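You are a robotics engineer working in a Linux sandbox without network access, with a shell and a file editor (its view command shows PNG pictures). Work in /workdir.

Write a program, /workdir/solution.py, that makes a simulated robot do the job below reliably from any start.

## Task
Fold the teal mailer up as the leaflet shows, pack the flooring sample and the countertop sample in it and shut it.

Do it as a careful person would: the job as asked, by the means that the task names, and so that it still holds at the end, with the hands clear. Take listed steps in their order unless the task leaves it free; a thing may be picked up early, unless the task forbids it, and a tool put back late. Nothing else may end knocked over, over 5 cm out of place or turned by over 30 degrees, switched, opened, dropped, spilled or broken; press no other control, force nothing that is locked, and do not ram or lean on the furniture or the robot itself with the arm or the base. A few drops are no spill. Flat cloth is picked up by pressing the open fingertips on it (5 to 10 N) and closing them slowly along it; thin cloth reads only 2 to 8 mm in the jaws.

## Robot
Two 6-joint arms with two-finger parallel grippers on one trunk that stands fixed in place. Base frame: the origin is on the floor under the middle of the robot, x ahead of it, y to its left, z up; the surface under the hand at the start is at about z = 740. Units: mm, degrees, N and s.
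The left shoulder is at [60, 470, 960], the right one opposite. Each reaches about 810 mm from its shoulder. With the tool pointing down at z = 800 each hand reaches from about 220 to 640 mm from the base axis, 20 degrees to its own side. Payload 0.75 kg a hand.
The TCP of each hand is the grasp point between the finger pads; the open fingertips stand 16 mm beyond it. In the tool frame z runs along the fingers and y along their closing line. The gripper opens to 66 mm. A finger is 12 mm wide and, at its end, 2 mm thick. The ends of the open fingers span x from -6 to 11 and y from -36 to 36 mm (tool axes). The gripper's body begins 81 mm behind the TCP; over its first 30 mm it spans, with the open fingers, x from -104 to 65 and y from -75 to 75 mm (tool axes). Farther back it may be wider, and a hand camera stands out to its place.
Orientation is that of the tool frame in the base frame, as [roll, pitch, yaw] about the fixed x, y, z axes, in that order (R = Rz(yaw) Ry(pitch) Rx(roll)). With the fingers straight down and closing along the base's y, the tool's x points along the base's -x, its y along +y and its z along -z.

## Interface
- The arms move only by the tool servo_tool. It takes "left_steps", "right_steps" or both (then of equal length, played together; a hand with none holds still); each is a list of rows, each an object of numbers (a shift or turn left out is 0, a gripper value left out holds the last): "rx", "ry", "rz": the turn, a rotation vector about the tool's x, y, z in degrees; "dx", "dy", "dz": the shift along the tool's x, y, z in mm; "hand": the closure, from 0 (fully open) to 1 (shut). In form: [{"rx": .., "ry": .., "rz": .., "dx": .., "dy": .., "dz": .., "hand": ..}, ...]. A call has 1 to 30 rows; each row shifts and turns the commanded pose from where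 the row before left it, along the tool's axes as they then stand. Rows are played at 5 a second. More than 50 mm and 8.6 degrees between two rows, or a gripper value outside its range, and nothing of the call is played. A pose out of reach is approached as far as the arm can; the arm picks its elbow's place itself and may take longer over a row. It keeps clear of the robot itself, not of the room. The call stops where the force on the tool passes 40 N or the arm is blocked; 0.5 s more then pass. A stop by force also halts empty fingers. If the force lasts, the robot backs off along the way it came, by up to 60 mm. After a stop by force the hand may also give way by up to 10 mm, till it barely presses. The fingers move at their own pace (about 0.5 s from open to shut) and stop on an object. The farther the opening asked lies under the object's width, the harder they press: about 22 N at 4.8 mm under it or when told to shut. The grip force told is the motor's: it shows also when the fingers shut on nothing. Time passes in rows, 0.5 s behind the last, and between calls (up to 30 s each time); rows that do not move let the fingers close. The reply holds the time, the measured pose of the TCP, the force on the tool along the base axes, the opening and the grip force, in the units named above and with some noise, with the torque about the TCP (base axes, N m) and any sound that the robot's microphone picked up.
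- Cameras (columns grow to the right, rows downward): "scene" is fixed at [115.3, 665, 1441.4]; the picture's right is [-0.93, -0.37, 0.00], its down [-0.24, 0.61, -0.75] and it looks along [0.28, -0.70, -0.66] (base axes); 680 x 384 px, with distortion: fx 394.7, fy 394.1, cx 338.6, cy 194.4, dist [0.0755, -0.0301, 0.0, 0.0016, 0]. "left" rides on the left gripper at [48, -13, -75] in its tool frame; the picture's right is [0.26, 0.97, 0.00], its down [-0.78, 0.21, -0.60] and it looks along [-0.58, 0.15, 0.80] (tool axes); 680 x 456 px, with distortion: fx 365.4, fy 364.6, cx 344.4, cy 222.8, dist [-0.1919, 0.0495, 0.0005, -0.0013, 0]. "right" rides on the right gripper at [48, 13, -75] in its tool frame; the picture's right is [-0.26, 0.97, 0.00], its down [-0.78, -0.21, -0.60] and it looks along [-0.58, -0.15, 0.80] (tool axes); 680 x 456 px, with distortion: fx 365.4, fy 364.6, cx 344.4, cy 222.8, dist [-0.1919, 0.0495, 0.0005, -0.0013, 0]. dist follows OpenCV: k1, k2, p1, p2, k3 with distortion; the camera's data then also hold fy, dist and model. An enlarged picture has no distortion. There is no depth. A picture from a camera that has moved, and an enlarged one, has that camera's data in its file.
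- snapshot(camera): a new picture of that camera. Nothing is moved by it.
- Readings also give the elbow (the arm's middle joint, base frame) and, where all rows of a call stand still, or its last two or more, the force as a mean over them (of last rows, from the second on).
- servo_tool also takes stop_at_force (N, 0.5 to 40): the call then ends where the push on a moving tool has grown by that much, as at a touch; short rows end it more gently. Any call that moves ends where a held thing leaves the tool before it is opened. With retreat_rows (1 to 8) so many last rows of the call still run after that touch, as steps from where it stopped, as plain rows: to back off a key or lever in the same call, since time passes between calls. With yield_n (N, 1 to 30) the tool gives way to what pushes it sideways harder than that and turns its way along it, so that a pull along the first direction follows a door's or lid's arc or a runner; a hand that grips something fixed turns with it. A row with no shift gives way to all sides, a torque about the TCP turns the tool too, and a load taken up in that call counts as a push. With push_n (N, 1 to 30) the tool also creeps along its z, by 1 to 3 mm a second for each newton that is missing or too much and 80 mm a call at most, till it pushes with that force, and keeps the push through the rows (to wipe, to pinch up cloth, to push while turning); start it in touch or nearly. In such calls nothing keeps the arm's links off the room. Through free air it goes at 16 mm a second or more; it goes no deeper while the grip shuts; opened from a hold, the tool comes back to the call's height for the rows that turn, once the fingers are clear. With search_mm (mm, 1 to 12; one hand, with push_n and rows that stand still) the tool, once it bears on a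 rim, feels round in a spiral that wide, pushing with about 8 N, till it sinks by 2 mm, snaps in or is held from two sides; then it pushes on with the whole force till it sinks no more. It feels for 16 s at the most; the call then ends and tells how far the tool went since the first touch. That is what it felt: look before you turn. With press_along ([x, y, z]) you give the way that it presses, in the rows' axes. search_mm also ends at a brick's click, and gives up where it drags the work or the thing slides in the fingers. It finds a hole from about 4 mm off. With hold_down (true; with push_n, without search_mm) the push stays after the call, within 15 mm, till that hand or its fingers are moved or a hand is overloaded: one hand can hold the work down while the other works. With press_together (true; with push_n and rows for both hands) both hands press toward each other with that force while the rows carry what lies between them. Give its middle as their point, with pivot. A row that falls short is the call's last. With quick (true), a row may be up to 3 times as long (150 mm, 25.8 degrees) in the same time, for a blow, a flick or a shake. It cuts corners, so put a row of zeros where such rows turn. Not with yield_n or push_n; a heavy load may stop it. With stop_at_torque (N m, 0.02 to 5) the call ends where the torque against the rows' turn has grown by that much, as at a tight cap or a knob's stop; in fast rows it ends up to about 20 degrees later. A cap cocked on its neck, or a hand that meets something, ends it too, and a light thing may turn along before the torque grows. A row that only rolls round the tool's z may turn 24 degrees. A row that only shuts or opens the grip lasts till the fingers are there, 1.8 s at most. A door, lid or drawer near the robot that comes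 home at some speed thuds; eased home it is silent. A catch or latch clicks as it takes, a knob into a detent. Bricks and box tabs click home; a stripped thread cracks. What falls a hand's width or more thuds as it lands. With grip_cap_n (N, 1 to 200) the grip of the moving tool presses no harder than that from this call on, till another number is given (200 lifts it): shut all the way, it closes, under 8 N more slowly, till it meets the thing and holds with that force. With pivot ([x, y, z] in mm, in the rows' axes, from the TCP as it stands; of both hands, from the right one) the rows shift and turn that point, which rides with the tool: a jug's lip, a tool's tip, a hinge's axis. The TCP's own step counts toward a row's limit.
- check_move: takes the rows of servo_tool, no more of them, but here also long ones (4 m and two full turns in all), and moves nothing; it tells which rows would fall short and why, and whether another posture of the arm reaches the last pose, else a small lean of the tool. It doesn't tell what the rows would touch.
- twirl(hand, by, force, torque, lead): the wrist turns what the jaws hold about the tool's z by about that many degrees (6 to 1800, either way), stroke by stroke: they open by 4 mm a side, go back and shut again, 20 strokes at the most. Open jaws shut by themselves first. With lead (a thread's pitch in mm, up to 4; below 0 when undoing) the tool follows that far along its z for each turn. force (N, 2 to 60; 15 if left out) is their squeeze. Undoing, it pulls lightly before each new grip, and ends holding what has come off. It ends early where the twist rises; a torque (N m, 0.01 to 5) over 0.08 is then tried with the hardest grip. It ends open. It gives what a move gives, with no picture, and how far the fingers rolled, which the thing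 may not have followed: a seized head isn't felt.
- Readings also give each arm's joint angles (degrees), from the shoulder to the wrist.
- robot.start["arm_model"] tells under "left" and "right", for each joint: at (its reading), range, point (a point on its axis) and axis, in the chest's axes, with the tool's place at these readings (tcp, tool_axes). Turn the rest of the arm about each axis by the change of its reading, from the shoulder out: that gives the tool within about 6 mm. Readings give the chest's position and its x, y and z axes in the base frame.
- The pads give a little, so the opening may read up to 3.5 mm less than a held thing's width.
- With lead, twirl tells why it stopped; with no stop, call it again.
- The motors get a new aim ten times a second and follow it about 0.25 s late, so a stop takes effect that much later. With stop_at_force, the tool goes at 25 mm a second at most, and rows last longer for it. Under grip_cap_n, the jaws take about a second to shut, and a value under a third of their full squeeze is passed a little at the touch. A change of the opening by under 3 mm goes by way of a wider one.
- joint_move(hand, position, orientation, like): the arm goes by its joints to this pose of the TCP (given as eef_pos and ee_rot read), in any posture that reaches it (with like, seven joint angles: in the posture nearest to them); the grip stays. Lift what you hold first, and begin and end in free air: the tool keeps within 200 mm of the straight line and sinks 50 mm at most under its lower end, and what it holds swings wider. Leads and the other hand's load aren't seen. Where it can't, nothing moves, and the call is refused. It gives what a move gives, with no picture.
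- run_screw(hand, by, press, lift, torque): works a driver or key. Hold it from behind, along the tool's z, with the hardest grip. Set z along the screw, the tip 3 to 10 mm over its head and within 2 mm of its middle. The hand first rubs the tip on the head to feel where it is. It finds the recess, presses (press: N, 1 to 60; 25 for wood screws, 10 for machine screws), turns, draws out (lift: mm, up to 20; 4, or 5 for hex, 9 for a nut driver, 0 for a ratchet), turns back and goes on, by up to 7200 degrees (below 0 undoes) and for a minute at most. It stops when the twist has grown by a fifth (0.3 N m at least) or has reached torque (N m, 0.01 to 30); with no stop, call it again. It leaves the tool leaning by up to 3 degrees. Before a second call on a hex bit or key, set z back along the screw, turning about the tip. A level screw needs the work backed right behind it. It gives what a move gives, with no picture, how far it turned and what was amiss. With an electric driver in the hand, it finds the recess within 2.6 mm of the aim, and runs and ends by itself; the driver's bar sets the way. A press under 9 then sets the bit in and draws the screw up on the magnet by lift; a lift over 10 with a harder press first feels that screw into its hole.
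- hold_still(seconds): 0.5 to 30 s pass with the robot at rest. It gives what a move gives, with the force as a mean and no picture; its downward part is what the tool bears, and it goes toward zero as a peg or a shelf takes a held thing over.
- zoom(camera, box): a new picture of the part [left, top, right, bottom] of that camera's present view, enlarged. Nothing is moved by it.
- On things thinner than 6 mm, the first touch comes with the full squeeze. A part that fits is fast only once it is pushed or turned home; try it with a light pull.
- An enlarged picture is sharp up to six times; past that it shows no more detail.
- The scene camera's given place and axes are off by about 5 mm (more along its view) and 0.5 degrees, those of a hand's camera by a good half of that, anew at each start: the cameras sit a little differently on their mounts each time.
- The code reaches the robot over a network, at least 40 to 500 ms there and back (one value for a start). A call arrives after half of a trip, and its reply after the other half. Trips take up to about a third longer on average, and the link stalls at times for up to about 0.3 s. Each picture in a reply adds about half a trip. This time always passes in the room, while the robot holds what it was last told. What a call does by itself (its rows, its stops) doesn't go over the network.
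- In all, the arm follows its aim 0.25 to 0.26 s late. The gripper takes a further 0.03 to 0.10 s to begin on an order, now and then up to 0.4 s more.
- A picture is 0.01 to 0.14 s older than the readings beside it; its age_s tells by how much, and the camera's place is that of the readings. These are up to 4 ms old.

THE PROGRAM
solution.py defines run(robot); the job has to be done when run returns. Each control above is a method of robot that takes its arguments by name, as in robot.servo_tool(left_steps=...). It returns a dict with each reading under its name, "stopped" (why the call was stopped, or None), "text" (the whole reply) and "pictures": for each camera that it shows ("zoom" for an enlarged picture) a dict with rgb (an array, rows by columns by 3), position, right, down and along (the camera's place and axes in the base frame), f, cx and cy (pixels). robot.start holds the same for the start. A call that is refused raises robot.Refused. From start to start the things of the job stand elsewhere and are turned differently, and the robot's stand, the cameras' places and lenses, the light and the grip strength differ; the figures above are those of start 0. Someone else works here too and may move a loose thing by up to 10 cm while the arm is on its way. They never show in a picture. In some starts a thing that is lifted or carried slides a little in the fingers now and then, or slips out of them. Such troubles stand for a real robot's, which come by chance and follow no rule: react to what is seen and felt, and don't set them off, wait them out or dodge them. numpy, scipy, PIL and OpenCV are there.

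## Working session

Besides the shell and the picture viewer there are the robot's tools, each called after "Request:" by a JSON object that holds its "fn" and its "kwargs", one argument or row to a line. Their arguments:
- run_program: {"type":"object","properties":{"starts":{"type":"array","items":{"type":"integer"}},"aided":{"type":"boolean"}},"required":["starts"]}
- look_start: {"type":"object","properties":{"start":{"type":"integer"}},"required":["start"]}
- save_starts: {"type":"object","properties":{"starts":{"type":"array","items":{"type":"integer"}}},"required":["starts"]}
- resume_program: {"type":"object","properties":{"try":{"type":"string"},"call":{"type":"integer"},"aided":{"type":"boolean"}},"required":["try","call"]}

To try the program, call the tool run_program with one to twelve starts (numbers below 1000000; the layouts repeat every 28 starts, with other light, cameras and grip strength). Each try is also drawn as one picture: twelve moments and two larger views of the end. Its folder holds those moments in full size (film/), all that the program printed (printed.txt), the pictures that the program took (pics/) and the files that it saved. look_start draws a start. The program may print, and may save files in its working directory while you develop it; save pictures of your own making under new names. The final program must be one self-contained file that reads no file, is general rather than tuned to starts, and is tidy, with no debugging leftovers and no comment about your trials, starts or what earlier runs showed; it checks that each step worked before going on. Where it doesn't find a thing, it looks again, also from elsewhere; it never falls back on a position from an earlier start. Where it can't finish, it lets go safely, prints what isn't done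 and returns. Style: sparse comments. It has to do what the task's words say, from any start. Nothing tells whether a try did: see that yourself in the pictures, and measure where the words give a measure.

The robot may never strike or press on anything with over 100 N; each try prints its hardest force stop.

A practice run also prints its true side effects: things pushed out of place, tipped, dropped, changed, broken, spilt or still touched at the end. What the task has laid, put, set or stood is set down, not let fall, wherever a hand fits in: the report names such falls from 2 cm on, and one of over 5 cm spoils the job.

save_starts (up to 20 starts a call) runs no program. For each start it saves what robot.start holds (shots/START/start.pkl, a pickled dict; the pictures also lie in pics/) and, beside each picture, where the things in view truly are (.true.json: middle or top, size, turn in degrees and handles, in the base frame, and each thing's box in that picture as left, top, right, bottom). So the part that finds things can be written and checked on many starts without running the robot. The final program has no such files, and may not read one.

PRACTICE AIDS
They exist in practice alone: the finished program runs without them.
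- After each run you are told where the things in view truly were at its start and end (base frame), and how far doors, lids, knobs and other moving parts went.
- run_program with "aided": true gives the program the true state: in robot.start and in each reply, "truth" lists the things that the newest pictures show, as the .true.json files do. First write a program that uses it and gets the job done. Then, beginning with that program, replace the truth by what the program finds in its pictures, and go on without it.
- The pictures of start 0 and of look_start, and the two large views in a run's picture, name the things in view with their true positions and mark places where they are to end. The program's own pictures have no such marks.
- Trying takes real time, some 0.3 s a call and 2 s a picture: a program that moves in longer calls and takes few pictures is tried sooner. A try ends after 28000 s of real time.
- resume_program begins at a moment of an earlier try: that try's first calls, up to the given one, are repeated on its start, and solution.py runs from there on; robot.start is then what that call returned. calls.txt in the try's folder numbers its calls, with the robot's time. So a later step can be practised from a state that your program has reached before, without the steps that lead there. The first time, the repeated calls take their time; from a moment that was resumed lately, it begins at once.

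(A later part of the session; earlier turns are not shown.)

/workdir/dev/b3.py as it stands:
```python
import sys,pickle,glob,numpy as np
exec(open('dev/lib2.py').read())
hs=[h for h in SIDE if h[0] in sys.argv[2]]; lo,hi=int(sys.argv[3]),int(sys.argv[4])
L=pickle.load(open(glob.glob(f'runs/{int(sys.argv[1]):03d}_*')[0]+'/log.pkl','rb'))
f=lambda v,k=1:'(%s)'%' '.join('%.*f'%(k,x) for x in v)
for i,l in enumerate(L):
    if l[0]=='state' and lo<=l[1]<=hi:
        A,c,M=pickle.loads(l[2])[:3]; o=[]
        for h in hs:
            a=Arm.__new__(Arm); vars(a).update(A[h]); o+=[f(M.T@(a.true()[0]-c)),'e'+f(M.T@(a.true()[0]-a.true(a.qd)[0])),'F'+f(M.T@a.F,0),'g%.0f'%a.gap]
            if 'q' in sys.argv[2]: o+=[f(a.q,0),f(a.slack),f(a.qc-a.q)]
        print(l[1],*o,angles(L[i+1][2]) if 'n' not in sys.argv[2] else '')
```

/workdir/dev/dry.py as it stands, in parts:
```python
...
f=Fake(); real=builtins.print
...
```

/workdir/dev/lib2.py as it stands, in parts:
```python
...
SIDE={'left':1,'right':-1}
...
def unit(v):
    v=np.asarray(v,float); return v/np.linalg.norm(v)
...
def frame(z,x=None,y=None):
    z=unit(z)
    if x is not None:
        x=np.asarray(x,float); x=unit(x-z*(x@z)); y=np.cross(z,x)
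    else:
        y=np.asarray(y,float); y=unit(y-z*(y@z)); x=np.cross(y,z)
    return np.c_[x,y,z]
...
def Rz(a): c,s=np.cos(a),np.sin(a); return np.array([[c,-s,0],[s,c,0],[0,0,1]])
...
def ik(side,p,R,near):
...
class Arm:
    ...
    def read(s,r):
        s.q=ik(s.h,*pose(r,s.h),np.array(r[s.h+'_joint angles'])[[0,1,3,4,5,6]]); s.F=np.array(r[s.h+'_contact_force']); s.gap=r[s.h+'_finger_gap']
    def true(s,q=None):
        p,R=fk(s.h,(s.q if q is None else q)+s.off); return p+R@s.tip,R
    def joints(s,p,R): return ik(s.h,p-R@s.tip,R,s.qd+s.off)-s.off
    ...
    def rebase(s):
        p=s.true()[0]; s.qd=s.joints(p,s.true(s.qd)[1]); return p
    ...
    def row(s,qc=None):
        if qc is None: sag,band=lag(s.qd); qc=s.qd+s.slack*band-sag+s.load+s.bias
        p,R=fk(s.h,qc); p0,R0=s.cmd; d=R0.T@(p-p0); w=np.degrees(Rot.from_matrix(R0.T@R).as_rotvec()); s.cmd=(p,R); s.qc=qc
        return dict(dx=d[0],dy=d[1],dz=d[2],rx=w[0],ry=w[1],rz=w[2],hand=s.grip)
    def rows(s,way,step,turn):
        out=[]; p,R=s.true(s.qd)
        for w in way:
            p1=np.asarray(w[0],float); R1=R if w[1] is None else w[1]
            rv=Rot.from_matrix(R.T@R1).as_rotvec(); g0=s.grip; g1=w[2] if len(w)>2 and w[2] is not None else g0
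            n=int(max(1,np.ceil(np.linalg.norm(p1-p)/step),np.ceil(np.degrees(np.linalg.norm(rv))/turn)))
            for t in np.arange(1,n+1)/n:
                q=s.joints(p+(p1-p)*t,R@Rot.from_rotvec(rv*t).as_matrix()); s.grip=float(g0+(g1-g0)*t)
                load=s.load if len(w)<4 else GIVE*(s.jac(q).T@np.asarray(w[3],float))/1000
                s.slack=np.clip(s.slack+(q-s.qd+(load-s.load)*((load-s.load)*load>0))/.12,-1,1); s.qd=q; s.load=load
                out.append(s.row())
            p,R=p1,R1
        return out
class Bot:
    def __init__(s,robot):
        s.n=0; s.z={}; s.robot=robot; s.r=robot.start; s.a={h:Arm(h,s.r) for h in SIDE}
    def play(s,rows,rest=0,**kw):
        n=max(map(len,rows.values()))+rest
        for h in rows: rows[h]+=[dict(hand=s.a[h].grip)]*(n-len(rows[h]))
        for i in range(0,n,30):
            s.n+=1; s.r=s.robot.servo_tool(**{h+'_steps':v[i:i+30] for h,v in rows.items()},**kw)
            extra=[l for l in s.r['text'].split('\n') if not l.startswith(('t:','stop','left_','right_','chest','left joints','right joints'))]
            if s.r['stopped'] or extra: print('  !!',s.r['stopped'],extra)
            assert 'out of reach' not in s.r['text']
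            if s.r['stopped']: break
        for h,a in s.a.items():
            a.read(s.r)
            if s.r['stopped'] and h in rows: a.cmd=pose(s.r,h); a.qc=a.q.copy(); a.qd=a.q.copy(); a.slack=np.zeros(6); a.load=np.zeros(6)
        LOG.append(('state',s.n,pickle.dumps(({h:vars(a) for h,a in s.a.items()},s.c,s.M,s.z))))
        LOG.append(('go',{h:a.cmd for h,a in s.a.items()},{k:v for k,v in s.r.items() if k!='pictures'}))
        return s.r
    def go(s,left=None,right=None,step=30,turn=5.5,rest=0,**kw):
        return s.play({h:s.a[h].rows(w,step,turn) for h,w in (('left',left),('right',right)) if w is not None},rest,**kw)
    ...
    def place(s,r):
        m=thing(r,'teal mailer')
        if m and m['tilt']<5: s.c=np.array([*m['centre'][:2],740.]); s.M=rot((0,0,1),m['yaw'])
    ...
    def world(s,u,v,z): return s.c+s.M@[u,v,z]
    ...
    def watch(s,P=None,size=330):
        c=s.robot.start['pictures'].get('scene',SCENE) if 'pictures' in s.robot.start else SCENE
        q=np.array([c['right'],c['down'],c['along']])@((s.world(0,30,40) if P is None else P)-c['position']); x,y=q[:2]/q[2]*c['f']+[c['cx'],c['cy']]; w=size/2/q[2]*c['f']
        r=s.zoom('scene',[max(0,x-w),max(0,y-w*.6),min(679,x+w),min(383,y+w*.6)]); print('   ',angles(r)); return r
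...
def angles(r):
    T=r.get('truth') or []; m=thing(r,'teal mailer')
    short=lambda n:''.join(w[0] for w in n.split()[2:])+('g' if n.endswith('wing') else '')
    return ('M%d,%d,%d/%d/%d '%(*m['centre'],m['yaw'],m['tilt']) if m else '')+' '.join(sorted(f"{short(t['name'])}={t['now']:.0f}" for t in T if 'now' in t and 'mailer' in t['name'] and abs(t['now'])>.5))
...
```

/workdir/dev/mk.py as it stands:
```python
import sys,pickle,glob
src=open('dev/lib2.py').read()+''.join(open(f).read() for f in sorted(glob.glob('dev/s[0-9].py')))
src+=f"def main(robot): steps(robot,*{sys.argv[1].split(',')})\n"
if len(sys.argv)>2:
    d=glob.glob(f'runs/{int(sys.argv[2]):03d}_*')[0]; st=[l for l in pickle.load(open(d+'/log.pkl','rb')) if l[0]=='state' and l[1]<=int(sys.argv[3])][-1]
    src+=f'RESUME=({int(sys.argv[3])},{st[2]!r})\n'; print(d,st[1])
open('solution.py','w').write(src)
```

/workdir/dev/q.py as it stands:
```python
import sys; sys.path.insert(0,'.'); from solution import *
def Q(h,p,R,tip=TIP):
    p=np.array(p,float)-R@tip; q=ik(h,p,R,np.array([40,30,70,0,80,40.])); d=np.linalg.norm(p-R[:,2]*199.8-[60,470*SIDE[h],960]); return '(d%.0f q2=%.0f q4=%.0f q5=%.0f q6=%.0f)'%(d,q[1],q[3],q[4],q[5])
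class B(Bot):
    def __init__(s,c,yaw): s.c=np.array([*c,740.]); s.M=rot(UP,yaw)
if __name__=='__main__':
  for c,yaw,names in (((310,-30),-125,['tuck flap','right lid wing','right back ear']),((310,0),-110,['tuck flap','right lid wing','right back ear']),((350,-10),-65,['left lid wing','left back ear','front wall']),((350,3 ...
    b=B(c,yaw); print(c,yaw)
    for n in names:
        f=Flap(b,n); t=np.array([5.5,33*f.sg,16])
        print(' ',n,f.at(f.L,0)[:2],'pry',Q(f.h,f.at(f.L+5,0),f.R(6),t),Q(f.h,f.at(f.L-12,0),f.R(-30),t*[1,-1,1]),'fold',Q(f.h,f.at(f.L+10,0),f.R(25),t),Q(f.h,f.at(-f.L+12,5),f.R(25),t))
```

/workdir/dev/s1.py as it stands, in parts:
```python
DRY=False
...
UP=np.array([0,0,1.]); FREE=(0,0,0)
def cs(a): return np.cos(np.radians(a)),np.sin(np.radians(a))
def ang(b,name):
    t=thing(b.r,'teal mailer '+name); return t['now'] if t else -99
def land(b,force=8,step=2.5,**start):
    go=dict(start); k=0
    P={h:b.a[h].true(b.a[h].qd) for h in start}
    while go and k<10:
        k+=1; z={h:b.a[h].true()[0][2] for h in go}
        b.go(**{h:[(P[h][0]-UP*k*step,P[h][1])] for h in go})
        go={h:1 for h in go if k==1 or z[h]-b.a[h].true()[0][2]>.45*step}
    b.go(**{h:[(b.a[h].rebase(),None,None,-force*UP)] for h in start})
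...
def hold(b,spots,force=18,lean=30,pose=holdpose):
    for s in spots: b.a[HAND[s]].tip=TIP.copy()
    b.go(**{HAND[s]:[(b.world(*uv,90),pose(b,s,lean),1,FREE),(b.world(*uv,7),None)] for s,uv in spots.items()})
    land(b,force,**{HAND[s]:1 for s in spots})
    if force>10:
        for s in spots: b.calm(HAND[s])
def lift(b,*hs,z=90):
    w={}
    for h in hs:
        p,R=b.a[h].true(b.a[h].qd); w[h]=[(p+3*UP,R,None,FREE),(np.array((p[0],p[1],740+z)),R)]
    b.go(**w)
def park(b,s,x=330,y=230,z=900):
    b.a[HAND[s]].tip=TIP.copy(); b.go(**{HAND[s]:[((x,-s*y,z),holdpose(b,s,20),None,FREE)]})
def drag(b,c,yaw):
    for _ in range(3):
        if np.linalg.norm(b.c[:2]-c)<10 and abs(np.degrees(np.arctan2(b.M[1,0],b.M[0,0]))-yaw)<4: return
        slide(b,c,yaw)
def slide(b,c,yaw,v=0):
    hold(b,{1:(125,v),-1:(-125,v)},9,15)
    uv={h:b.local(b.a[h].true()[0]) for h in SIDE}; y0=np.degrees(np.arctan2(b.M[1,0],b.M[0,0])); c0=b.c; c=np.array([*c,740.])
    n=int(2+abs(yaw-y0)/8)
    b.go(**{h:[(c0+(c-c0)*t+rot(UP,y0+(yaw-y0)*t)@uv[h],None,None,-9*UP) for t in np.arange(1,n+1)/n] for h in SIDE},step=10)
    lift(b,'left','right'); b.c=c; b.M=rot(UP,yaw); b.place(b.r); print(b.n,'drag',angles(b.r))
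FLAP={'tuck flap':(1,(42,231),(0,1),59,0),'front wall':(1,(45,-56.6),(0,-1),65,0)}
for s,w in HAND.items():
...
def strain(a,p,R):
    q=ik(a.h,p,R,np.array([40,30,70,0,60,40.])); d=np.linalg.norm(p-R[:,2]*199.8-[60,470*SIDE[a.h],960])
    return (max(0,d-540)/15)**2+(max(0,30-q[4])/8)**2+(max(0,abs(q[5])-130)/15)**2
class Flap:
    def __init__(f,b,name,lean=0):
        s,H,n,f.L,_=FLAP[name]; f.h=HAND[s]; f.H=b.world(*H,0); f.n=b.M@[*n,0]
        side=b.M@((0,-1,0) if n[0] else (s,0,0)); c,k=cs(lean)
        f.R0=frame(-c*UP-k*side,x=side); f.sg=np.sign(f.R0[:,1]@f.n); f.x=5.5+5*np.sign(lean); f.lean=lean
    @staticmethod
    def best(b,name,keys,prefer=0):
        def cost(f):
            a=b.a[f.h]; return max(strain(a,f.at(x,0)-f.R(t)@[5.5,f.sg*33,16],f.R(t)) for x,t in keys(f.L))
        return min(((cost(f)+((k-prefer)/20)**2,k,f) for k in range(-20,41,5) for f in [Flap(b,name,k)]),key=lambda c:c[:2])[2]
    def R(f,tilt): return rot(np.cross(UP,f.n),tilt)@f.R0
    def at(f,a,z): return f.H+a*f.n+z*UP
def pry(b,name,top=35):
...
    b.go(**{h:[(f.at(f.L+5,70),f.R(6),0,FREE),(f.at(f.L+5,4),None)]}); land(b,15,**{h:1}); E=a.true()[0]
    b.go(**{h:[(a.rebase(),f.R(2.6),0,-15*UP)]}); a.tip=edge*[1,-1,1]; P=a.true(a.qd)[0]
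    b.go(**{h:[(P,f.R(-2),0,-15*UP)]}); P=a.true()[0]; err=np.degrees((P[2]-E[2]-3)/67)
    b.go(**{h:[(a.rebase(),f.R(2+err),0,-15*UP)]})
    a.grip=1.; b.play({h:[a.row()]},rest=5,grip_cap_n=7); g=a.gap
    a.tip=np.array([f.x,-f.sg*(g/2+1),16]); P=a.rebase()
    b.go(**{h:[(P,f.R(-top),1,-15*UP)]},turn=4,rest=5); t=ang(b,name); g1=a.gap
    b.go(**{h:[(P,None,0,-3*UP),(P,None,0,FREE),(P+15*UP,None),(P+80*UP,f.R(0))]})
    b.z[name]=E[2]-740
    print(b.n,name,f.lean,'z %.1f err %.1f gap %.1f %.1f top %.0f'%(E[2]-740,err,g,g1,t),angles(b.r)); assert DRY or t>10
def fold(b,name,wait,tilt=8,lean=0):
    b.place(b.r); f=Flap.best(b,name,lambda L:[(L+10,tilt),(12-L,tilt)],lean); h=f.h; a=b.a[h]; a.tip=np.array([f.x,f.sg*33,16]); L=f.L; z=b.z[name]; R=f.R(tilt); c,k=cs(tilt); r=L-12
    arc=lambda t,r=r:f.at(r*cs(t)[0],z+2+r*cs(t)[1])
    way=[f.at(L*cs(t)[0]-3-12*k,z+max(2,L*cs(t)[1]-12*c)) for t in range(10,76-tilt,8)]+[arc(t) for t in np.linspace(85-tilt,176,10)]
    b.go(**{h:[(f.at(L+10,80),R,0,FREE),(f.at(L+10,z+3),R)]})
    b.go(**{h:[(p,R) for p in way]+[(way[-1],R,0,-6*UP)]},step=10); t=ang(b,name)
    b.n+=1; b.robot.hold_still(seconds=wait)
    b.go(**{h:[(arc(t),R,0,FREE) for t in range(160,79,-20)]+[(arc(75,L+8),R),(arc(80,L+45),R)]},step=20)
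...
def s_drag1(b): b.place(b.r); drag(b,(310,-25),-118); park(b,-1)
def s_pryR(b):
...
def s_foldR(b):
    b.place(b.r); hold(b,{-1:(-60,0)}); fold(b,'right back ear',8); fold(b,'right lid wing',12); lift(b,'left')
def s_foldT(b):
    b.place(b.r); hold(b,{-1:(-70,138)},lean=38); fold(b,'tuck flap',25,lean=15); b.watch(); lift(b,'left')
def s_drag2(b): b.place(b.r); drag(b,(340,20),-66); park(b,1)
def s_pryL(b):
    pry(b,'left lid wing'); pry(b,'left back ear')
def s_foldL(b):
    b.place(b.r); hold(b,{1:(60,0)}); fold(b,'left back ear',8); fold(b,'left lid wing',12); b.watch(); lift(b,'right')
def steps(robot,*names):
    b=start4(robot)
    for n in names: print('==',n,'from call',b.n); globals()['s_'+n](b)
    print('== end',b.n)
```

```bash
cd /workdir; python3 dev/b3.py 29 rq 18 30
```

```text
18 (41.5 296.0 4.5) e(-0.5 1.0 0.5) F(-0 1 2) g66 (28 52 65 13 58 -37) (-1.0 1.0 1.0 1.0 -1.0 -1.0) (-0.1 -0.2 0.4 0.1 -0.4 -0.4) M318,-25,742/-117/0 lwt=1
19 (41.6 296.2 1.2) e(-0.4 1.2 -0.3) F(1 -1 3) g66 (28 52 65 13 58 -37) (-1.0 1.0 1.0 1.0 -1.0 -1.0) (-0.1 -0.3 0.4 0.0 -0.3 -0.3) M318,-25,742/-117/0 lwt=1
20 (41.5 296.4 -1.1) e(-0.5 1.4 -0.1) F(1 -1 3) g66 (28 52 64 13 57 -37) (-1.0 1.0 0.9 1.0 -1.0 -1.0) (-0.1 -0.3 0.4 0.1 -0.4 -0.3) M318,-25,742/-117/0 lwt=1
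21 (41.7 296.2 -3.1) e(-0.3 1.2 0.4) F(1 -2 3) g66 (28 52 65 13 57 -37) (-1.0 1.0 0.8 1.0 -1.0 -1.0) (-0.1 -0.2 0.2 0.1 -0.4 -0.3) M318,-25,742/-117/0 lwt=1
22 (42.1 296.0 -5.0) e(0.1 1.0 1.0) F(11 -8 6) g66 (28 53 65 13 57 -37) (-1.0 1.0 0.7 1.0 -1.0 -1.0) (-0.1 -0.1 0.1 0.1 -0.5 -0.4) M318,-25,742/-117/0 lwt=1
23 (42.1 296.3 -5.1) e(0.1 1.3 3.4) F(14 -10 8) g65 (28 53 65 13 57 -37) (-1.0 1.0 0.5 1.0 -1.0 -1.0) (-0.1 0.1 0.1 0.2 -0.7 -0.5) M318,-25,742/-117/0 lwt=1
24 (42.0 296.4 -5.3) e(-0.1 0.1 -0.3) F(2 -2 16) g65 (28 53 64 13 57 -37) (-1.0 1.0 1.0 0.4 0.4 -0.4) (-0.1 1.5 0.9 -0.2 0.2 0.2) M318,-25,742/-117/0 lwt=1
25 (42.0 296.2 -5.2) e(0.0 -0.2 0.1) F(-9 6 6) g66 (29 51 67 10 54 -36) (1.0 -1.0 1.0 -1.0 -1.0 1.0) (0.4 -1.2 1.0 -0.7 -0.4 0.9) M318,-25,742/-117/0 lwt=1
26 (42.1 230.2 -2.3) e(0.1 -0.2 0.0) F(-8 5 6) g66 (31 49 71 5 49 -32) (1.0 -1.0 1.0 -1.0 -1.0 1.0) (0.3 -1.2 0.7 -0.9 -0.2 0.3) M318,-25,742/-117/0 lwt=1
27 (42.7 229.8 -2.9) e(0.7 -0.5 -0.6) F(13 -9 17) g66 (30 51 68 9 53 -35) (-1.0 1.0 -1.0 1.0 1.0 -1.0) (-0.3 1.3 -0.2 -0.1 -0.0 -0.0) M318,-25,742/-117/0 lwt=1
28 (41.7 230.4 -2.9) e(-0.3 0.2 -0.6) F(3 -2 18) g60 (29 52 67 9 53 -35) (-1.0 1.0 -1.0 1.0 1.0 -1.0) (-0.1 1.0 0.4 -0.5 -0.4 0.0) M321,-25,742/-117/0 lwt=1
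29 (45.5 229.0 -8.4) e(3.7 -3.2 -5.4) F(-3 1 3) g19 (43 44 90 -53 35 22) (1.0 -0.1 1.0 -1.0 1.0 1.0) (0.1 -0.2 0.3 0.1 0.2 -0.1) M325,-29,742/-117/0 lwt=1
30 (40.1 234.0 79.3) e(-1.6 1.8 2.3) F(10 -7 -1) g66 (30 43 67 6 60 -32) (-1.0 1.0 -1.0 1.0 1.0 -1.0) (-0.2 -0.2 -0.4 0.3 0.0 -0.1) M317,-23,742/-117/0 
```

```bash
cd /workdir; cat > dev/s9.py <<'E'
def s_t(b):
    name='tuck flap'
    for cap,Fz,t0 in ((7,15,2),(12,20,2),(12,20,2.8),(18,22,2),(4,15,2)):
        b.place(b.r); f=Flap(b,name,10); h=f.h; a=b.a[h]; edge=np.array([f.x,f.sg*33,16]); a.tip=edge*[1,-1,1]
        b.go(**{h:[(f.at(f.L-62,20),f.R(t0),0,FREE),(f.at(f.L-62,0),None),(f.at(f.L-62,-2.6),None,0,-Fz*UP)]}); z=a.true()[0][2]-740
        a.grip=1.; b.play({h:[a.row()]},rest=5,grip_cap_n=cap); g=a.gap
        a.tip=np.array([f.x,-f.sg*(g/2+1),16]); P=a.rebase(); out=[]
        for t in (0,-3,-6,-10):
            b.go(**{h:[(P,f.R(t),1,-Fz*UP)]},turn=4); out.append('%.1f g%.1f'%(ang(b,name),a.gap))
            if a.gap<50: break
        print(cap,Fz,t0,'z%.1f g%.1f'%(z,g),out,angles(b.r))
        b.go(**{h:[(P,f.R(0),1,-Fz*UP),(P,None,0,-3*UP),(P,None,0,FREE),(P+15*UP,None)]})
E
python3 dev/mk.py t 29 18
```

```text
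runs/029_start4 18
```

Request:
{"fn": "resume_program", "kwargs": {
  "try": "runs/029_start4",
  "call": 18,
  "aided": true
}}

```text
start 4: the program ran to its end; ended at 94 s after 33 calls; force stops 0; side effects: none; picture: runs/030_start4/film.png
truly, at the start (base frame, mm): teal mailer middle [339.0, 38.0, 741.0], turned -89.0 degrees; flooring sample middle [428.0, -337.0, 748.0], turned 99.0 degrees; teal mailer inside top [343.0, 38.0, 743.0], turned -89.0 degrees; countertop sample middle [332.0, 350.0, 748.0], turned 54.0 degrees; teal mailer left back ear middle [425.0, 155.0, 741.0], turned to 0.0 degrees (shut 90.0, open 0.0); teal mailer left wall top middle [337.0, 200.0, 741.0], turned to 0.0 degrees (shut 90.0, open 0.0); teal mailer left inner wall middle [336.0, 235.0, 741.0], turned to 0.0 degrees (shut 90.0, open 0.0); teal mailer left outer wall middle [337.0, 164.0, 741.0], turned to -0.0 degrees (shut 90.0, open 0.0); teal mailer left lid wing middle [514.0, 147.0, 741.0], turned to 0.0 degrees (shut 90.0, open 0.0); teal mailer right wall top middle [341.0, -124.0, 741.0], turned to 0.0 degrees (shut 90.0, open 0.0); teal mailer back wall middle [428.0, 40.0, 741.0], turned to -0.0 degrees (shut 90.0, open 0.0); teal mailer right outer wall middle [341.0, -88.0, 741.0], turned to -0.0 degrees (shut 90.0, open 0.0); teal mailer right inner wall middle [342.0, -159.0, 741.0], turned to 0.0 degrees (shut 90.0, open 0.0); teal mailer left front ear middle [250.0, 152.0, 741.0], turned to -0.0 degrees (shut 90.0, open 0.0); teal mailer lid middle [515.0, 41.0, 741.0], turned to -0.0 degrees (shut 90.0, open 0.0); teal mailer right front ear middle [253.0, -78.0, 741.0], turned to -0.0 degrees (shut 90.0, open 0.0)
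truly, at the end (base frame, mm): teal mailer middle [313.0, -13.0, 742.0], turned -117.0 degrees; flooring sample middle [428.0, -337.0, 748.0], turned 99.0 degrees; countertop sample middle [332.0, 350.0, 748.0], turned 54.0 degrees; teal mailer tuck flap middle [543.0, -134.0, 742.0], turned to 0.0 degrees (shut 90.0, open 0.0); teal mailer lid middle [469.0, -95.0, 742.0], turned to 0.0 degrees (shut 90.0, open 0.0); teal mailer right lid wing middle [420.0, -189.0, 742.0], turned to 0.3 degrees (shut 90.0, open 0.0); teal mailer left lid wing middle [518.0, -1.0, 742.0], turned to 0.3 degrees (shut 90.0, open 0.0); teal mailer back wall middle [392.0, -55.0, 742.0], turned to -0.0 degrees (shut 90.0, open 0.0); teal mailer right back ear middle [337.0, -156.0, 742.0], turned to 0.1 degrees (shut 90.0, open 0.0); teal mailer left inner wall middle [404.0, 161.0, 742.0], turned to -0.1 degrees (shut 90.0, open 0.0); teal mailer left front ear middle [288.0, 129.0, 742.0], turned to 0.1 degrees (shut 90.0, open 0.0); teal mailer left wall top middle [387.0, 130.0, 742.0], turned to 0.4 degrees (shut 90.0, open 0.0); teal mailer left back ear middle [444.0, 48.0, 742.0], turned to 0.2 degrees (shut 90.0, open 0.0); teal mailer left outer wall middle [371.0, 98.0, 742.0], turned to 0.0 degrees (shut 90.0, open 0.0); teal mailer right outer wall middle [255.0, -125.0, 742.0], turned to 0.0 degrees (shut 90.0, open 0.0); mailer leaflet middle [764.0, -22.0, 873.0], turned -91.0 degrees
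truly, parts that move: teal mailer left back ear turns from 90 (shut) to 0 (open) degrees: 0 at the start, 0 to 0.2 on the way, 0.2 at the end; teal mailer left wall top turns from 90 (shut) to 0 (open) degrees: 0 at the start, 0 to 0.6 on the way, 0.4 at the end; teal mailer left inner wall turns from 90 (shut) to 0 (open) degrees: 0 at the start, -0.1 to 0 on the way, -0.1 at the end; teal mailer left outer wall turns from 90 (shut) to 0 (open) degrees: -0 at the start, -0 to -0 on the way, 0 at the end; teal mailer left lid wing turns from 90 (shut) to 0 (open) degrees: 0 at the start, 0 to 0.3 on the way, 0.3 at the end; teal mailer right wall top turns from 90 (shut) to 0 (open) degrees: 0 at the start, 0 to 0.3 on the way, 0.3 at the end; teal mailer back wall turns from 90 (shut) to 0 (open) degrees: -0 at the start, -0 to -0 on the way, -0 at the end; teal mailer right outer wall turns from 90 (shut) to 0 (open) degrees: -0 at the start, -0 to 0.1 on the way, 0 at the end
== t from call 18
7 15 2 z-2.9 g64.0 ['2.6 g63.9', '5.6 g63.8', '8.9 g63.2', '13.1 g63.4'] M319,-25,742/-117/0 lwt=1 tf=13
12 20 2 z-3.2 g61.3 ['2.8 g59.4', '5.5 g54.9', '8.8 g54.6', '12.3 g54.6'] M318,-22,742/-117/0 lwt=1 tf=12
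12 20 2.8 z-2.7 g59.0 ['2.7 g57.6', '5.6 g55.9', '8.5 g55.9', '12.4 g55.9'] M318,-23,742/-117/0 tf=12
18 22 2 z-3.0 g61.3 ['3.7 g50.3', '6.6 g44.9'] M314,-20,742/-117/0 tf=7
4 15 2 z-2.8 g63.3 ['2.6 g63.2', '5.4 g63.1', '0.8 g51.0', '0.8 g36.9'] M312,-17,742/-117/0 tf=1
== end 51
real 74
```

```bash
cd /workdir
python3 - <<'E'
s=open('dev/s1.py').read()
a=s.index('def pry('); e=s.index('def fold(')
s=s[:a]+'''def pry(b,name,top=30,cap=11,down=21,push=4):
    b.place(b.r); f=Flap.best(b,name,lambda L:[(L+5,6),(L-5,-top)]); h=f.h; a=b.a[h]; edge=np.array([f.x,f.sg*33,16]); a.tip=edge; load=-down*UP
    b.go(**{h:[(f.at(f.L+4,70),f.R(6),0,FREE),(f.at(f.L+4,b.z.get(h,0)+4),None)]}); land(b,15,**{h:1}); E=a.true()[0]
    b.go(**{h:[(a.rebase(),f.R(2.6),0,-15*UP)]}); a.tip=edge*[1,-1,1]; P=a.true(a.qd)[0]
    b.go(**{h:[(P,f.R(-2),0,-15*UP)]}); P=a.true()[0]; err=np.degrees((P[2]-E[2]-2.6)/67)
    b.go(**{h:[(a.rebase(),f.R(2+err),0,load)]})
    a.grip=1.; b.play({h:[a.row()]},rest=5,grip_cap_n=cap); g=a.gap
    a.tip=np.array([f.x,-f.sg*(g/2+1),16]); P=a.rebase(); out=[]
    for t in ((top/3,top*2/3,top) if SLOW else (top,)):
        b.go(**{h:[(P,f.R(-t),1,load-push*f.n)]},turn=2.5,rest=(t==top)*10); out.append('%.0f g%.1f'%(ang(b,name),a.gap))
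    b.go(**{h:[(P,None,0,-3*UP),(P,None,0,FREE),(P+15*UP,None),(P+80*UP,f.R(0))]})
    b.z[name]=b.z[h]=E[2]-740
    print(b.n,name,f.lean,'z %.1f err %.1f gap %.1f'%(E[2]-740,err,g),out,angles(b.r)); assert DRY or ang(b,name)>3
SLOW=True
'''+s[e:]
s=s.replace("hold(b,{-1:(-70,138)},lean=38)","hold(b,{-1:(-90,200)},lean=42)").replace("assert DRY or t>10","")
s=s.replace("print(b.n,name,f.lean,'flat %.0f'%t,angles(b.r))","print(b.n,name,f.lean,'flat %.0f'%t,angles(b.r)); assert DRY or t>100")
s=s.replace("drag(b,(310,-25),-118)","drag(b,(305,-20),-112)")
open('dev/s1.py','w').write(s)
E
python3 dev/mk.py drag1;  python3 dev/dry.py drag1,pryR,foldR,foldT,drag2,pryL,foldL; python3 dev/q.py >/dev/null; python3 - <<'E'
import sys; sys.path.insert(0,'dev'); sys.path.insert(0,'.')
from q import *
for c,yaw in (((318,-25),-117),((305,-20),-112),((290,0),-110)):
    b=B(c,yaw); p=b.world(-90,200,0); d=unit([60-p[0],470-p[1],0])
    print(p,[Q('left',p,frame(-d*cs(l)[1]-UP*cs(l)[0],x=(-1,0,0))) for l in (30,40,50)])
E
```

```text
drag1 calls 0 9 7s rplate=17@8
pryR calls 9 49 36s 
foldR calls 49 65 38s hands=35@60
foldT calls 65 78 39s row=-4@78 lreach=21@70 llim2=-0@71 llow=22@69
drag2 calls 78 87 10s 
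pryL calls 87 113 22s llim2=10@99 llow=30@100
foldL calls 113 130 38s hands=35@124
[537.1 -35.6 740. ] ['(d591 q2=69 q4=0 q5=44 q6=50)', '(d561 q2=62 q4=1 q5=22 q6=53)', '(d538 q2=60 q4=6 q5=4 q6=53)']
[524.2 -11.5 740. ] ['(d565 q2=61 q4=0 q5=35 q6=49)', '(d535 q2=57 q4=1 q5=16 q6=52)', '(d511 q2=56 q4=-14 q5=-2 q6=72)']
[508.7  16.2 740. ] ['(d534 q2=54 q4=0 q5=28 q6=49)', '(d505 q2=52 q4=2 q5=10 q6=51)', '(d481 q2=51 q4=-3 q5=-7 q6=61)']
```

```bash
cd /workdir; python3 - <<'E'
s=open('dev/s1.py').read()
s=s.replace("drag(b,(305,-20),-112)","drag(b,(262,-10),-100)").replace("hold(b,{-1:(-90,200)},lean=42)","hold(b,{-1:(-90,200)},lean=28)").replace("yaw,v=0):","yaw,v=35):")
open('dev/s1.py','w').write(s)
E
python3 dev/mk.py drag1,pryR,foldR,foldT,drag2,pryL,foldL;  python3 dev/dry.py drag1,pryR,foldR,foldT,drag2,pryL,foldL
```

```text
drag1 calls 0 9 7s 
pryR calls 9 49 37s rlim2=10@14 rlow=34@35
foldR calls 49 65 38s hands=33@60
foldT calls 65 78 39s row=-2@76
drag2 calls 78 87 10s 
pryL calls 87 113 22s llim2=10@99 llow=30@100
foldL calls 113 130 38s hands=35@124
```

```bash
cd /workdir; python3 - <<'E'
s=open('dev/lib2.py').read()
s=s.replace("""        n=max(map(len,rows.values()))+rest
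""","""        rows={h:[x for r in v for x in split(r)] for h,v in rows.items()}
        n=max(map(len,rows.values()))+rest
""")
s=s.replace("class Bot:","""def split(r):
    d=np.array([r.get(k,0) for k in ('dx','dy','dz')]); w=np.array([r.get(k,0) for k in ('rx','ry','rz')]); n=int(max(np.linalg.norm(d)/49,np.linalg.norm(w)/8.5))+1
    T=Rot.from_rotvec(np.radians(w)/n)
    return [dict(zip(('dx','dy','dz','rx','ry','rz'),[*(T**-i).apply(d)/n,*w/n]),hand=r['hand']) for i in range(n)]
class Bot:""")
open('dev/lib2.py','w').write(s)
E
python3 dev/mk.py drag1,pryR,foldR,foldT,drag2,pryL,foldL;  python3 dev/dry.py drag1,pryR,foldR,foldT,drag2,pryL,foldL
```

```text
drag1 calls 0 9 7s 
pryR calls 9 49 37s rlim2=10@14 rlow=34@35
foldR calls 49 65 38s hands=33@60
foldT calls 65 78 39s 
drag2 calls 78 87 10s 
pryL calls 87 113 22s llim2=10@99 llow=30@100
foldL calls 113 130 38s hands=35@124
```

Request:
{"fn": "run_program", "kwargs": {
  "starts": [4],
  "aided": true
}}

```text
start 4: the program ran to its end; ended at 194 s after 78 calls; force stops 0; side effects: mailer left dust is still touched; picture: runs/031_start4/film.png
truly, at the start (base frame, mm): teal mailer middle [339.0, 38.0, 741.0], turned -89.0 degrees; flooring sample middle [428.0, -337.0, 748.0], turned 99.0 degrees; teal mailer inside top [343.0, 38.0, 743.0], turned -89.0 degrees; countertop sample middle [332.0, 350.0, 748.0], turned 54.0 degrees; teal mailer left back ear middle [425.0, 155.0, 741.0], turned to 0.0 degrees (shut 90.0, open 0.0); teal mailer left wall top middle [337.0, 200.0, 741.0], turned to 0.0 degrees (shut 90.0, open 0.0); teal mailer left inner wall middle [336.0, 235.0, 741.0], turned to 0.0 degrees (shut 90.0, open 0.0); teal mailer left outer wall middle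 [337.0, 164.0, 741.0], turned to -0.0 degrees (shut 90.0, open 0.0); teal mailer left lid wing middle [514.0, 147.0, 741.0], turned to 0.0 degrees (shut 90.0, open 0.0); teal mailer right wall top middle [341.0, -124.0, 741.0], turned to 0.0 degrees (shut 90.0, open 0.0); teal mailer back wall middle [428.0, 40.0, 741.0], turned to -0.0 degrees (shut 90.0, open 0.0); teal mailer right outer wall middle [341.0, -88.0, 741.0], turned to -0.0 degrees (shut 90.0, open 0.0); teal mailer right inner wall middle [342.0, -159.0, 741.0], turned to 0.0 degrees (shut 90.0, open 0.0); teal mailer left front ear middle [250.0, 152.0, 741.0], turned to -0.0 degrees (shut 90.0, open 0.0); teal mailer lid middle [515.0, 41.0, 741.0], turned to -0.0 degrees (shut 90.0, open 0.0); teal mailer right front ear middle [253.0, -78.0, 741.0], turned to -0.0 degrees (shut 90.0, open 0.0)
truly, at the end (base frame, mm): teal mailer middle [262.0, 47.0, 742.0], turned -106.0 degrees; flooring sample middle [428.0, -337.0, 748.0], turned 99.0 degrees; teal mailer inside top [266.0, 46.0, 743.0], turned -106.0 degrees; countertop sample middle [332.0, 350.0, 748.0], turned 54.0 degrees; teal mailer left lid wing middle [461.0, 101.0, 741.0], turned to 0.1 degrees (shut 90.0, open 0.0); teal mailer lid middle [432.0, -1.0, 741.0], turned to -0.0 degrees (shut 90.0, open 0.0); teal mailer tuck flap middle [512.0, -23.0, 748.0], turned to 12.2 degrees (shut 90.0, open 0.0); teal mailer left back ear middle [378.0, 134.0, 742.0], turned to 0.8 degrees (shut 90.0, open 0.0); teal mailer right lid wing middle [411.0, -77.0, 765.0], turned to 96.8 degrees (shut 90.0, open 0.0); teal mailer back wall middle [348.0, 23.0, 742.0], turned to -0.0 degrees (shut 90.0, open 0.0); teal mailer right back ear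 middle [324.0, -58.0, 766.0], turned to 102.8 degrees (shut 90.0, open 0.0); teal mailer left outer wall middle [297.0, 168.0, 742.0], turned to 0.1 degrees (shut 90.0, open 0.0); teal mailer left wall top middle [306.0, 203.0, 742.0], turned to 0.4 degrees (shut 90.0, open 0.0); teal mailer left inner wall middle [316.0, 237.0, 742.0], turned to 0.3 degrees (shut 90.0, open 0.0); mailer leaflet middle [764.0, -22.0, 873.0], turned -91.0 degrees; teal mailer right outer wall middle [228.0, -74.0, 742.0], turned to -0.1 degrees (shut 90.0, open 0.0)
truly, parts that move: teal mailer left back ear turns from 90 (shut) to 0 (open) degrees: 0 at the start, 0 to 0.8 on the way, 0.8 at the end; teal mailer left wall top turns from 90 (shut) to 0 (open) degrees: 0 at the start, 0 to 0.4 on the way, 0.4 at the end; teal mailer left inner wall turns from 90 (shut) to 0 (open) degrees: 0 at the start, 0 to 0.3 on the way, 0.3 at the end; teal mailer left outer wall turns from 90 (shut) to 0 (open) degrees: -0 at the start, -0 to 0.3 on the way, 0.1 at the end; teal mailer left lid wing turns from 90 (shut) to 0 (open) degrees: 0 at the start, 0 to 0.4 on the way, 0.1 at the end; teal mailer right wall top turns from 90 (shut) to 0 (open) degrees: 0 at the start, 0 to 0.3 on the way, 0.2 at the end; teal mailer back wall turns from 90 (shut) to 0 (open) degrees: -0 at the start, -0.1 to 0.1 on the way, -0 at the end; teal mailer right outer wall turns from 90 (shut) to 0 (open) degrees: -0 at the start, -0.1 to 0.1 on the way, -0.1 at the end
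== drag1 from call 0
7 drag M285,-2,742/-100/0 
15 drag M267,-8,742/-100/0 
== pryR from call 16
30 tuck flap 15 z -5.3 err 0.1 gap 59.4 ['12 g58.5', '22 g55.9', '32 g55.7'] M265,-5,742/-101/0 tf=12
42 right lid wing 20 z -3.6 err -0.9 gap 58.4 ['12 g57.0', '22 g56.8', '32 g53.1'] M267,-2,742/-99/0 rlwg=12 tf=12
54 right back ear 5 z -3.1 err -0.4 gap 59.0 ['14 g56.4', '24 g55.7', '33 g48.8'] M268,7,742/-98/0 rbe=10 rlwg=12
    M268,7,742/-98/0 rbe=10 rlwg=12
== foldR from call 55
64 right back ear 0 flat 172 M270,7,741/-97/0 rbe=103 rlwg=12
68 right lid wing 15 flat 172 M273,7,741/-95/0 rbe=103 rlwg=104 tf=12
== foldT from call 69
78 tuck flap 40 flat 12 M262,47,742/-106/0 lbe=1 rbe=103 rlwg=97 tf=12
FAIL AssertionError() [('steps', 261), ('s_foldT', 253), ('fold', 246)]
real 155
```

```bash
cd /workdir; python3 dev/b3.py 31 lr 62 78 | cut -c1-210
```

```text
62 (-57.3 3.9 2.8) e(-0.2 1.1 -0.6) F(-4 -3 14) g0 (49.4 83.4 4.3) e(-2.5 1.4 2.8) F(-1 1 15) g66 M270,7,741/-97/0 rbe=172 rlwg=12
64 (-57.2 3.9 2.8) e(-0.1 1.1 -0.6) F(-4 -4 16) g0 (105.4 83.4 93.2) e(-1.1 1.4 0.5) F(1 -0 -4) g66 M270,7,741/-97/0 rbe=103 rlwg=12
65 (-57.0 4.0 2.8) e(-0.1 1.2 -0.6) F(-4 -3 15) g0 (146.0 187.6 0.3) e(-0.5 1.6 0.9) F(-1 1 2) g66 M271,7,741/-97/0 rbe=103 rlwg=12 tf=12
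66 (-57.4 4.6 3.0) e(-0.5 1.8 -0.4) F(-3 -4 13) g0 (36.9 187.1 3.8) e(-2.3 1.1 2.4) F(0 1 11) g66 M273,7,741/-95/0 rbe=103 rlwg=172 tf=12
68 (-57.3 4.6 3.0) e(-0.4 1.8 -0.4) F(-4 -3 15) g0 (98.4 188.2 97.8) e(-0.7 2.2 1.3) F(1 -1 -5) g66 M273,7,741/-95/0 rbe=103 rlwg=104 tf=12
69 (-55.0 6.7 90.0) e(1.9 4.0 -0.0) F(-1 -1 -4) g0 (98.1 188.4 98.7) e(-1.0 2.4 2.1) F(0 1 -6) g66 M273,7,742/-95/0 rbe=103 rlwg=104 tf=12
70 (-91.1 202.6 6.2) e(-1.1 2.6 -0.8) F(-4 -9 3) g0 (104.4 182.2 100.4) e(-1.4 2.8 3.8) F(-3 2 -4) g66 M273,7,742/-95/0 rbe=103 rlwg=104 tf=12
71 (-89.9 204.5 4.8) e(0.1 4.5 0.3) F(-4 -9 3) g0 (104.2 182.3 100.7) e(-1.6 2.9 4.2) F(-2 1 -4) g66 M273,7,742/-95/0 rbe=103 rlwg=104 tf=12
72 (-89.4 207.3 4.8) e(0.6 7.3 2.8) F(-2 -3 3) g0 (103.8 182.4 101.2) e(-2.0 3.0 4.7) F(-2 1 -4) g66 M273,7,742/-95/0 rbe=103 rlwg=104 tf=12
73 (-89.6 207.2 2.7) e(-0.2 -0.1 -2.1) F(-2 -4 19) g0 (103.7 182.7 101.5) e(-2.1 3.3 5.0) F(-2 2 -4) g66 M273,7,742/-95/0 rbe=103 rlwg=104 tf=12
74 (-89.5 207.1 2.9) e(-0.1 -0.2 -1.9) F(-1 -4 10) g0 (103.6 182.7 101.8) e(-2.2 3.3 5.3) F(-2 2 -3) g66 M273,7,742/-95/0 rbe=103 rlwg=104 tf=12
75 (-89.5 207.1 2.7) e(-0.1 -0.2 -2.1) F(0 -1 12) g0 (41.6 304.0 -0.1) e(-0.4 4.0 2.2) F(8 -11 4) g66 M273,7,742/-95/0 rbe=103 rlwg=104 tf=12
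76 (-89.3 207.4 2.8) e(0.1 0.1 -2.0) F(0 -1 11) g0 (34.7 182.6 7.0) e(-7.3 -1.5 7.0) F(-4 -0 11) g66 M262,52,742/-107/0 lbe=1 rbe=103 rlwg=106 tf=12
78 (-89.1 207.4 2.8) e(0.2 0.1 -2.0) F(1 1 11) g0 (41.8 251.4 101.3) e(-0.2 2.3 2.1) F(-0 -1 -5) g66 M262,47,742/-106/0 lbe=1 rbe=103 rlwg=97 tf=12
```

```bash
cd /workdir
python3 - <<'E'
s=open('dev/s1.py').read()
s=s.replace("drag(b,(262,-10),-100)","drag(b,(260,-15),-106)").replace("hold(b,{-1:(-90,200)},lean=28); fold(b,'tuck flap',25,lean=15)","hold(b,{-1:(-60,158)},24,32); fold(b,'tuck flap',25,2,lean=20)").replace("(42,231)","(35,231)")
s=s.replace("(L+10,tilt),(12-L,tilt)","(L+6,tilt),(12-L,tilt)").replace("f.at(L+10,80)","f.at(L+7,80)").replace("f.at(L+10,z+3)","f.at(L+7,z+3)")
s=s.replace("""    pry(b,'tuck flap'); pry(b,'right lid wing'); pry(b,'right back ear'); b.watch()""","""    pry(b,'right lid wing'); pry(b,'right back ear',cap=8)
def s_pryT(b): pry(b,'tuck flap')""").replace("pry(b,'left back ear')","pry(b,'left back ear',cap=8)")
s=s.replace("hold(b,{-1:(-60,0)}); fold(b,'right back ear',8); fold(b,'right lid wing',12); lift(b,'left')","fold(b,'right back ear',5); fold(b,'right lid wing',12); lift(b,'left')")
s=s.replace("def s_foldR(b):\n    b.place(b.r); ","def s_foldR(b):\n    b.place(b.r); hold(b,{-1:(-75,130)},22,35); ")
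s=s.replace("hold(b,{1:(60,0)}); fold(b,'left back ear',8)","hold(b,{1:(60,60)},22); fold(b,'left back ear',5)")
s=s.replace("b.watch(); lift(b,'left')","lift(b,'left'); park(b,-1)")
open('dev/s1.py','w').write(s)
E
S=drag1,pryT,foldT,pryR,foldR,drag2,pryL,foldL; python3 dev/mk.py $S;  python3 dev/dry.py $S
```

```text
drag1 calls 0 9 8s rplate=18@8
pryT calls 9 22 12s 
foldT calls 22 35 39s hands=14@33
pryR calls 35 61 24s 
foldR calls 61 77 35s hands=17@70
drag2 calls 77 86 9s 
pryL calls 86 112 22s llim2=10@98 llow=30@99
foldL calls 112 129 36s hands=9@121
```

```bash
cd /workdir; python3 - <<'E'
s=open('dev/s1.py').read()
s=s.replace("hold(b,{-1:(-60,158)},24,32)","hold(b,{-1:(-72,156)},24,37)").replace("(35,231)","(42,231)")
s=s.replace("hold(b,{-1:(-75,130)},22,35); fold(b,'right back ear',5); ","hold(b,{-1:(-60,-10)},20); fold(b,'right back ear',5); lift(b,'left',z=20); hold(b,{-1:(-65,85)},20); ")
s=s.replace("hold(b,{1:(60,60)},22); fold(b,'left back ear',5); ","hold(b,{1:(60,-10)},20); fold(b,'left back ear',5); lift(b,'right',z=20); hold(b,{1:(45,45)},20); ")
open('dev/s1.py','w').write(s)
E
S=drag1,pryT,foldT,pryR,foldR,drag2,pryL,foldL; python3 dev/mk.py $S;  python3 dev/dry.py $S
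```

```text
drag1 calls 0 9 8s rplate=18@8
pryT calls 9 22 12s 
foldT calls 22 35 39s llow=32@26
pryR calls 35 61 24s 
foldR calls 61 85 38s 
drag2 calls 85 94 9s 
pryL calls 94 120 22s llim2=10@106 llow=30@107
foldL calls 120 145 38s 
```

```bash
cd /workdir; python3 - <<'E'
s=open('dev/s1.py').read()
s=s.replace("f.R0=frame(-c*UP-k*side,x=side); f.sg=np.sign(f.R0[:,1]@f.n); f.x=5.5+5*np.sign(lean)","m=1 if n[0] else -1; f.R0=frame(-c*UP-k*side,x=m*side); f.sg=np.sign(f.R0[:,1]@f.n); f.x=5.5+5*m*np.sign(lean)")
s=s.replace("[40,30,70,0,60,40.]","[40,30,70,0,60,60.]").replace("abs(q[5])-130","abs(q[5])-150")
s=s.replace("hold(b,{-1:(-72,156)},24,37)","hold(b,{-1:(-45,156)},22,32)")
s=s.replace("def steps(","""def s_pryF(b): park(b,-1); pry(b,'front wall')
def s_foldF(b): b.place(b.r); hold(b,{-1:(-35,26)},22,32); fold(b,'front wall',10,5,lean=15); b.watch()
def steps(""")
open('dev/s1.py','w').write(s)
E
S=drag1,pryT,foldT,pryR,foldR,drag2,pryL,foldL,pryF,foldF; python3 dev/mk.py $S;  python3 dev/dry.py $S
```

```text
drag1 calls 0 9 8s rplate=18@8
pryT calls 9 22 14s rlim2=11@14 rlim6=-10@22
foldT calls 22 35 40s 
pryR calls 35 61 23s 
foldR calls 61 85 38s 
drag2 calls 85 94 9s 
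pryL calls 94 120 22s llim2=10@106 llow=30@107
foldL calls 120 145 38s 
pryF calls 145 159 14s rplate=11@150
foldF calls 159 171 20s rplate=17@167 hands=22@168
```

```bash
cd /workdir; python3 - <<'E'
s=open('dev/s1.py').read()
s=s.replace("def __init__(f,b,name,lean=0):","def __init__(f,b,name,lean=0,m=1):").replace("m=1 if n[0] else -1; ","")
s=s.replace("def best(b,name,keys,prefer=0):","def best(b,name,keys,prefer=0,m=1):").replace("[Flap(b,name,k)]","[Flap(b,name,k,m)]").replace("(12-L,tilt)],lean);","(12-L,tilt)],lean,-1 if lean else 1);")
s=s.replace("hold(b,{-1:(-35,26)},22,32)","hold(b,{-1:(-45,26)},22,34)").replace("(45,-56.6)","(55,-56.6)").replace("(340,20),-66","(345,20),-64")
open('dev/s1.py','w').write(s)
s=open('dev/lib2.py').read()
a=s.index("            rv=Rot.from_matrix(R.T@R1)"); e=s.index("                load=s.load if")
s=s[:a]+"""            g0=s.grip; g1=w[2] if len(w)>2 and w[2] is not None else g0
            swing=Rot.align_vectors(R1[:,2],R[:,2])[0].as_rotvec(); twist=Rot.from_matrix((Rot.from_rotvec(swing).as_matrix()@R).T@R1).as_rotvec()[2]
            end=s.qd[5]-SIDE[s.h]*np.degrees(twist); goal=ik(s.h,p1-R1@s.tip,R1,np.r_[s.qd[:5],end])[5]
            if abs(goal)>180: twist+=2*np.pi*np.sign(goal)*SIDE[s.h]
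            n=int(max(1,np.ceil(np.linalg.norm(p1-p)/step),np.ceil(np.degrees(np.hypot(np.linalg.norm(swing),twist))/turn)))
            for t in np.arange(1,n+1)/n:
                q=s.joints(p+(p1-p)*t,Rot.from_rotvec(swing*t).as_matrix()@R@Rz(twist*t)); s.grip=float(g0+(g1-g0)*t)
"""+s[e:]
open('dev/lib2.py','w').write(s)
E
S=drag1,pryT,foldT,pryR,foldR,drag2,pryL,foldL,pryF,foldF; python3 dev/mk.py $S;  python3 dev/dry.py $S
```

```text
drag1 calls 0 9 8s rplate=18@8
pryT calls 9 22 13s 
foldT calls 22 36 45s 
pryR calls 36 62 24s 
foldR calls 62 86 38s 
drag2 calls 86 95 9s 
pryL calls 95 121 22s llim2=10@107 llow=30@108
foldL calls 121 146 38s 
pryF calls 146 160 16s 
foldF calls 160 173 26s 
```

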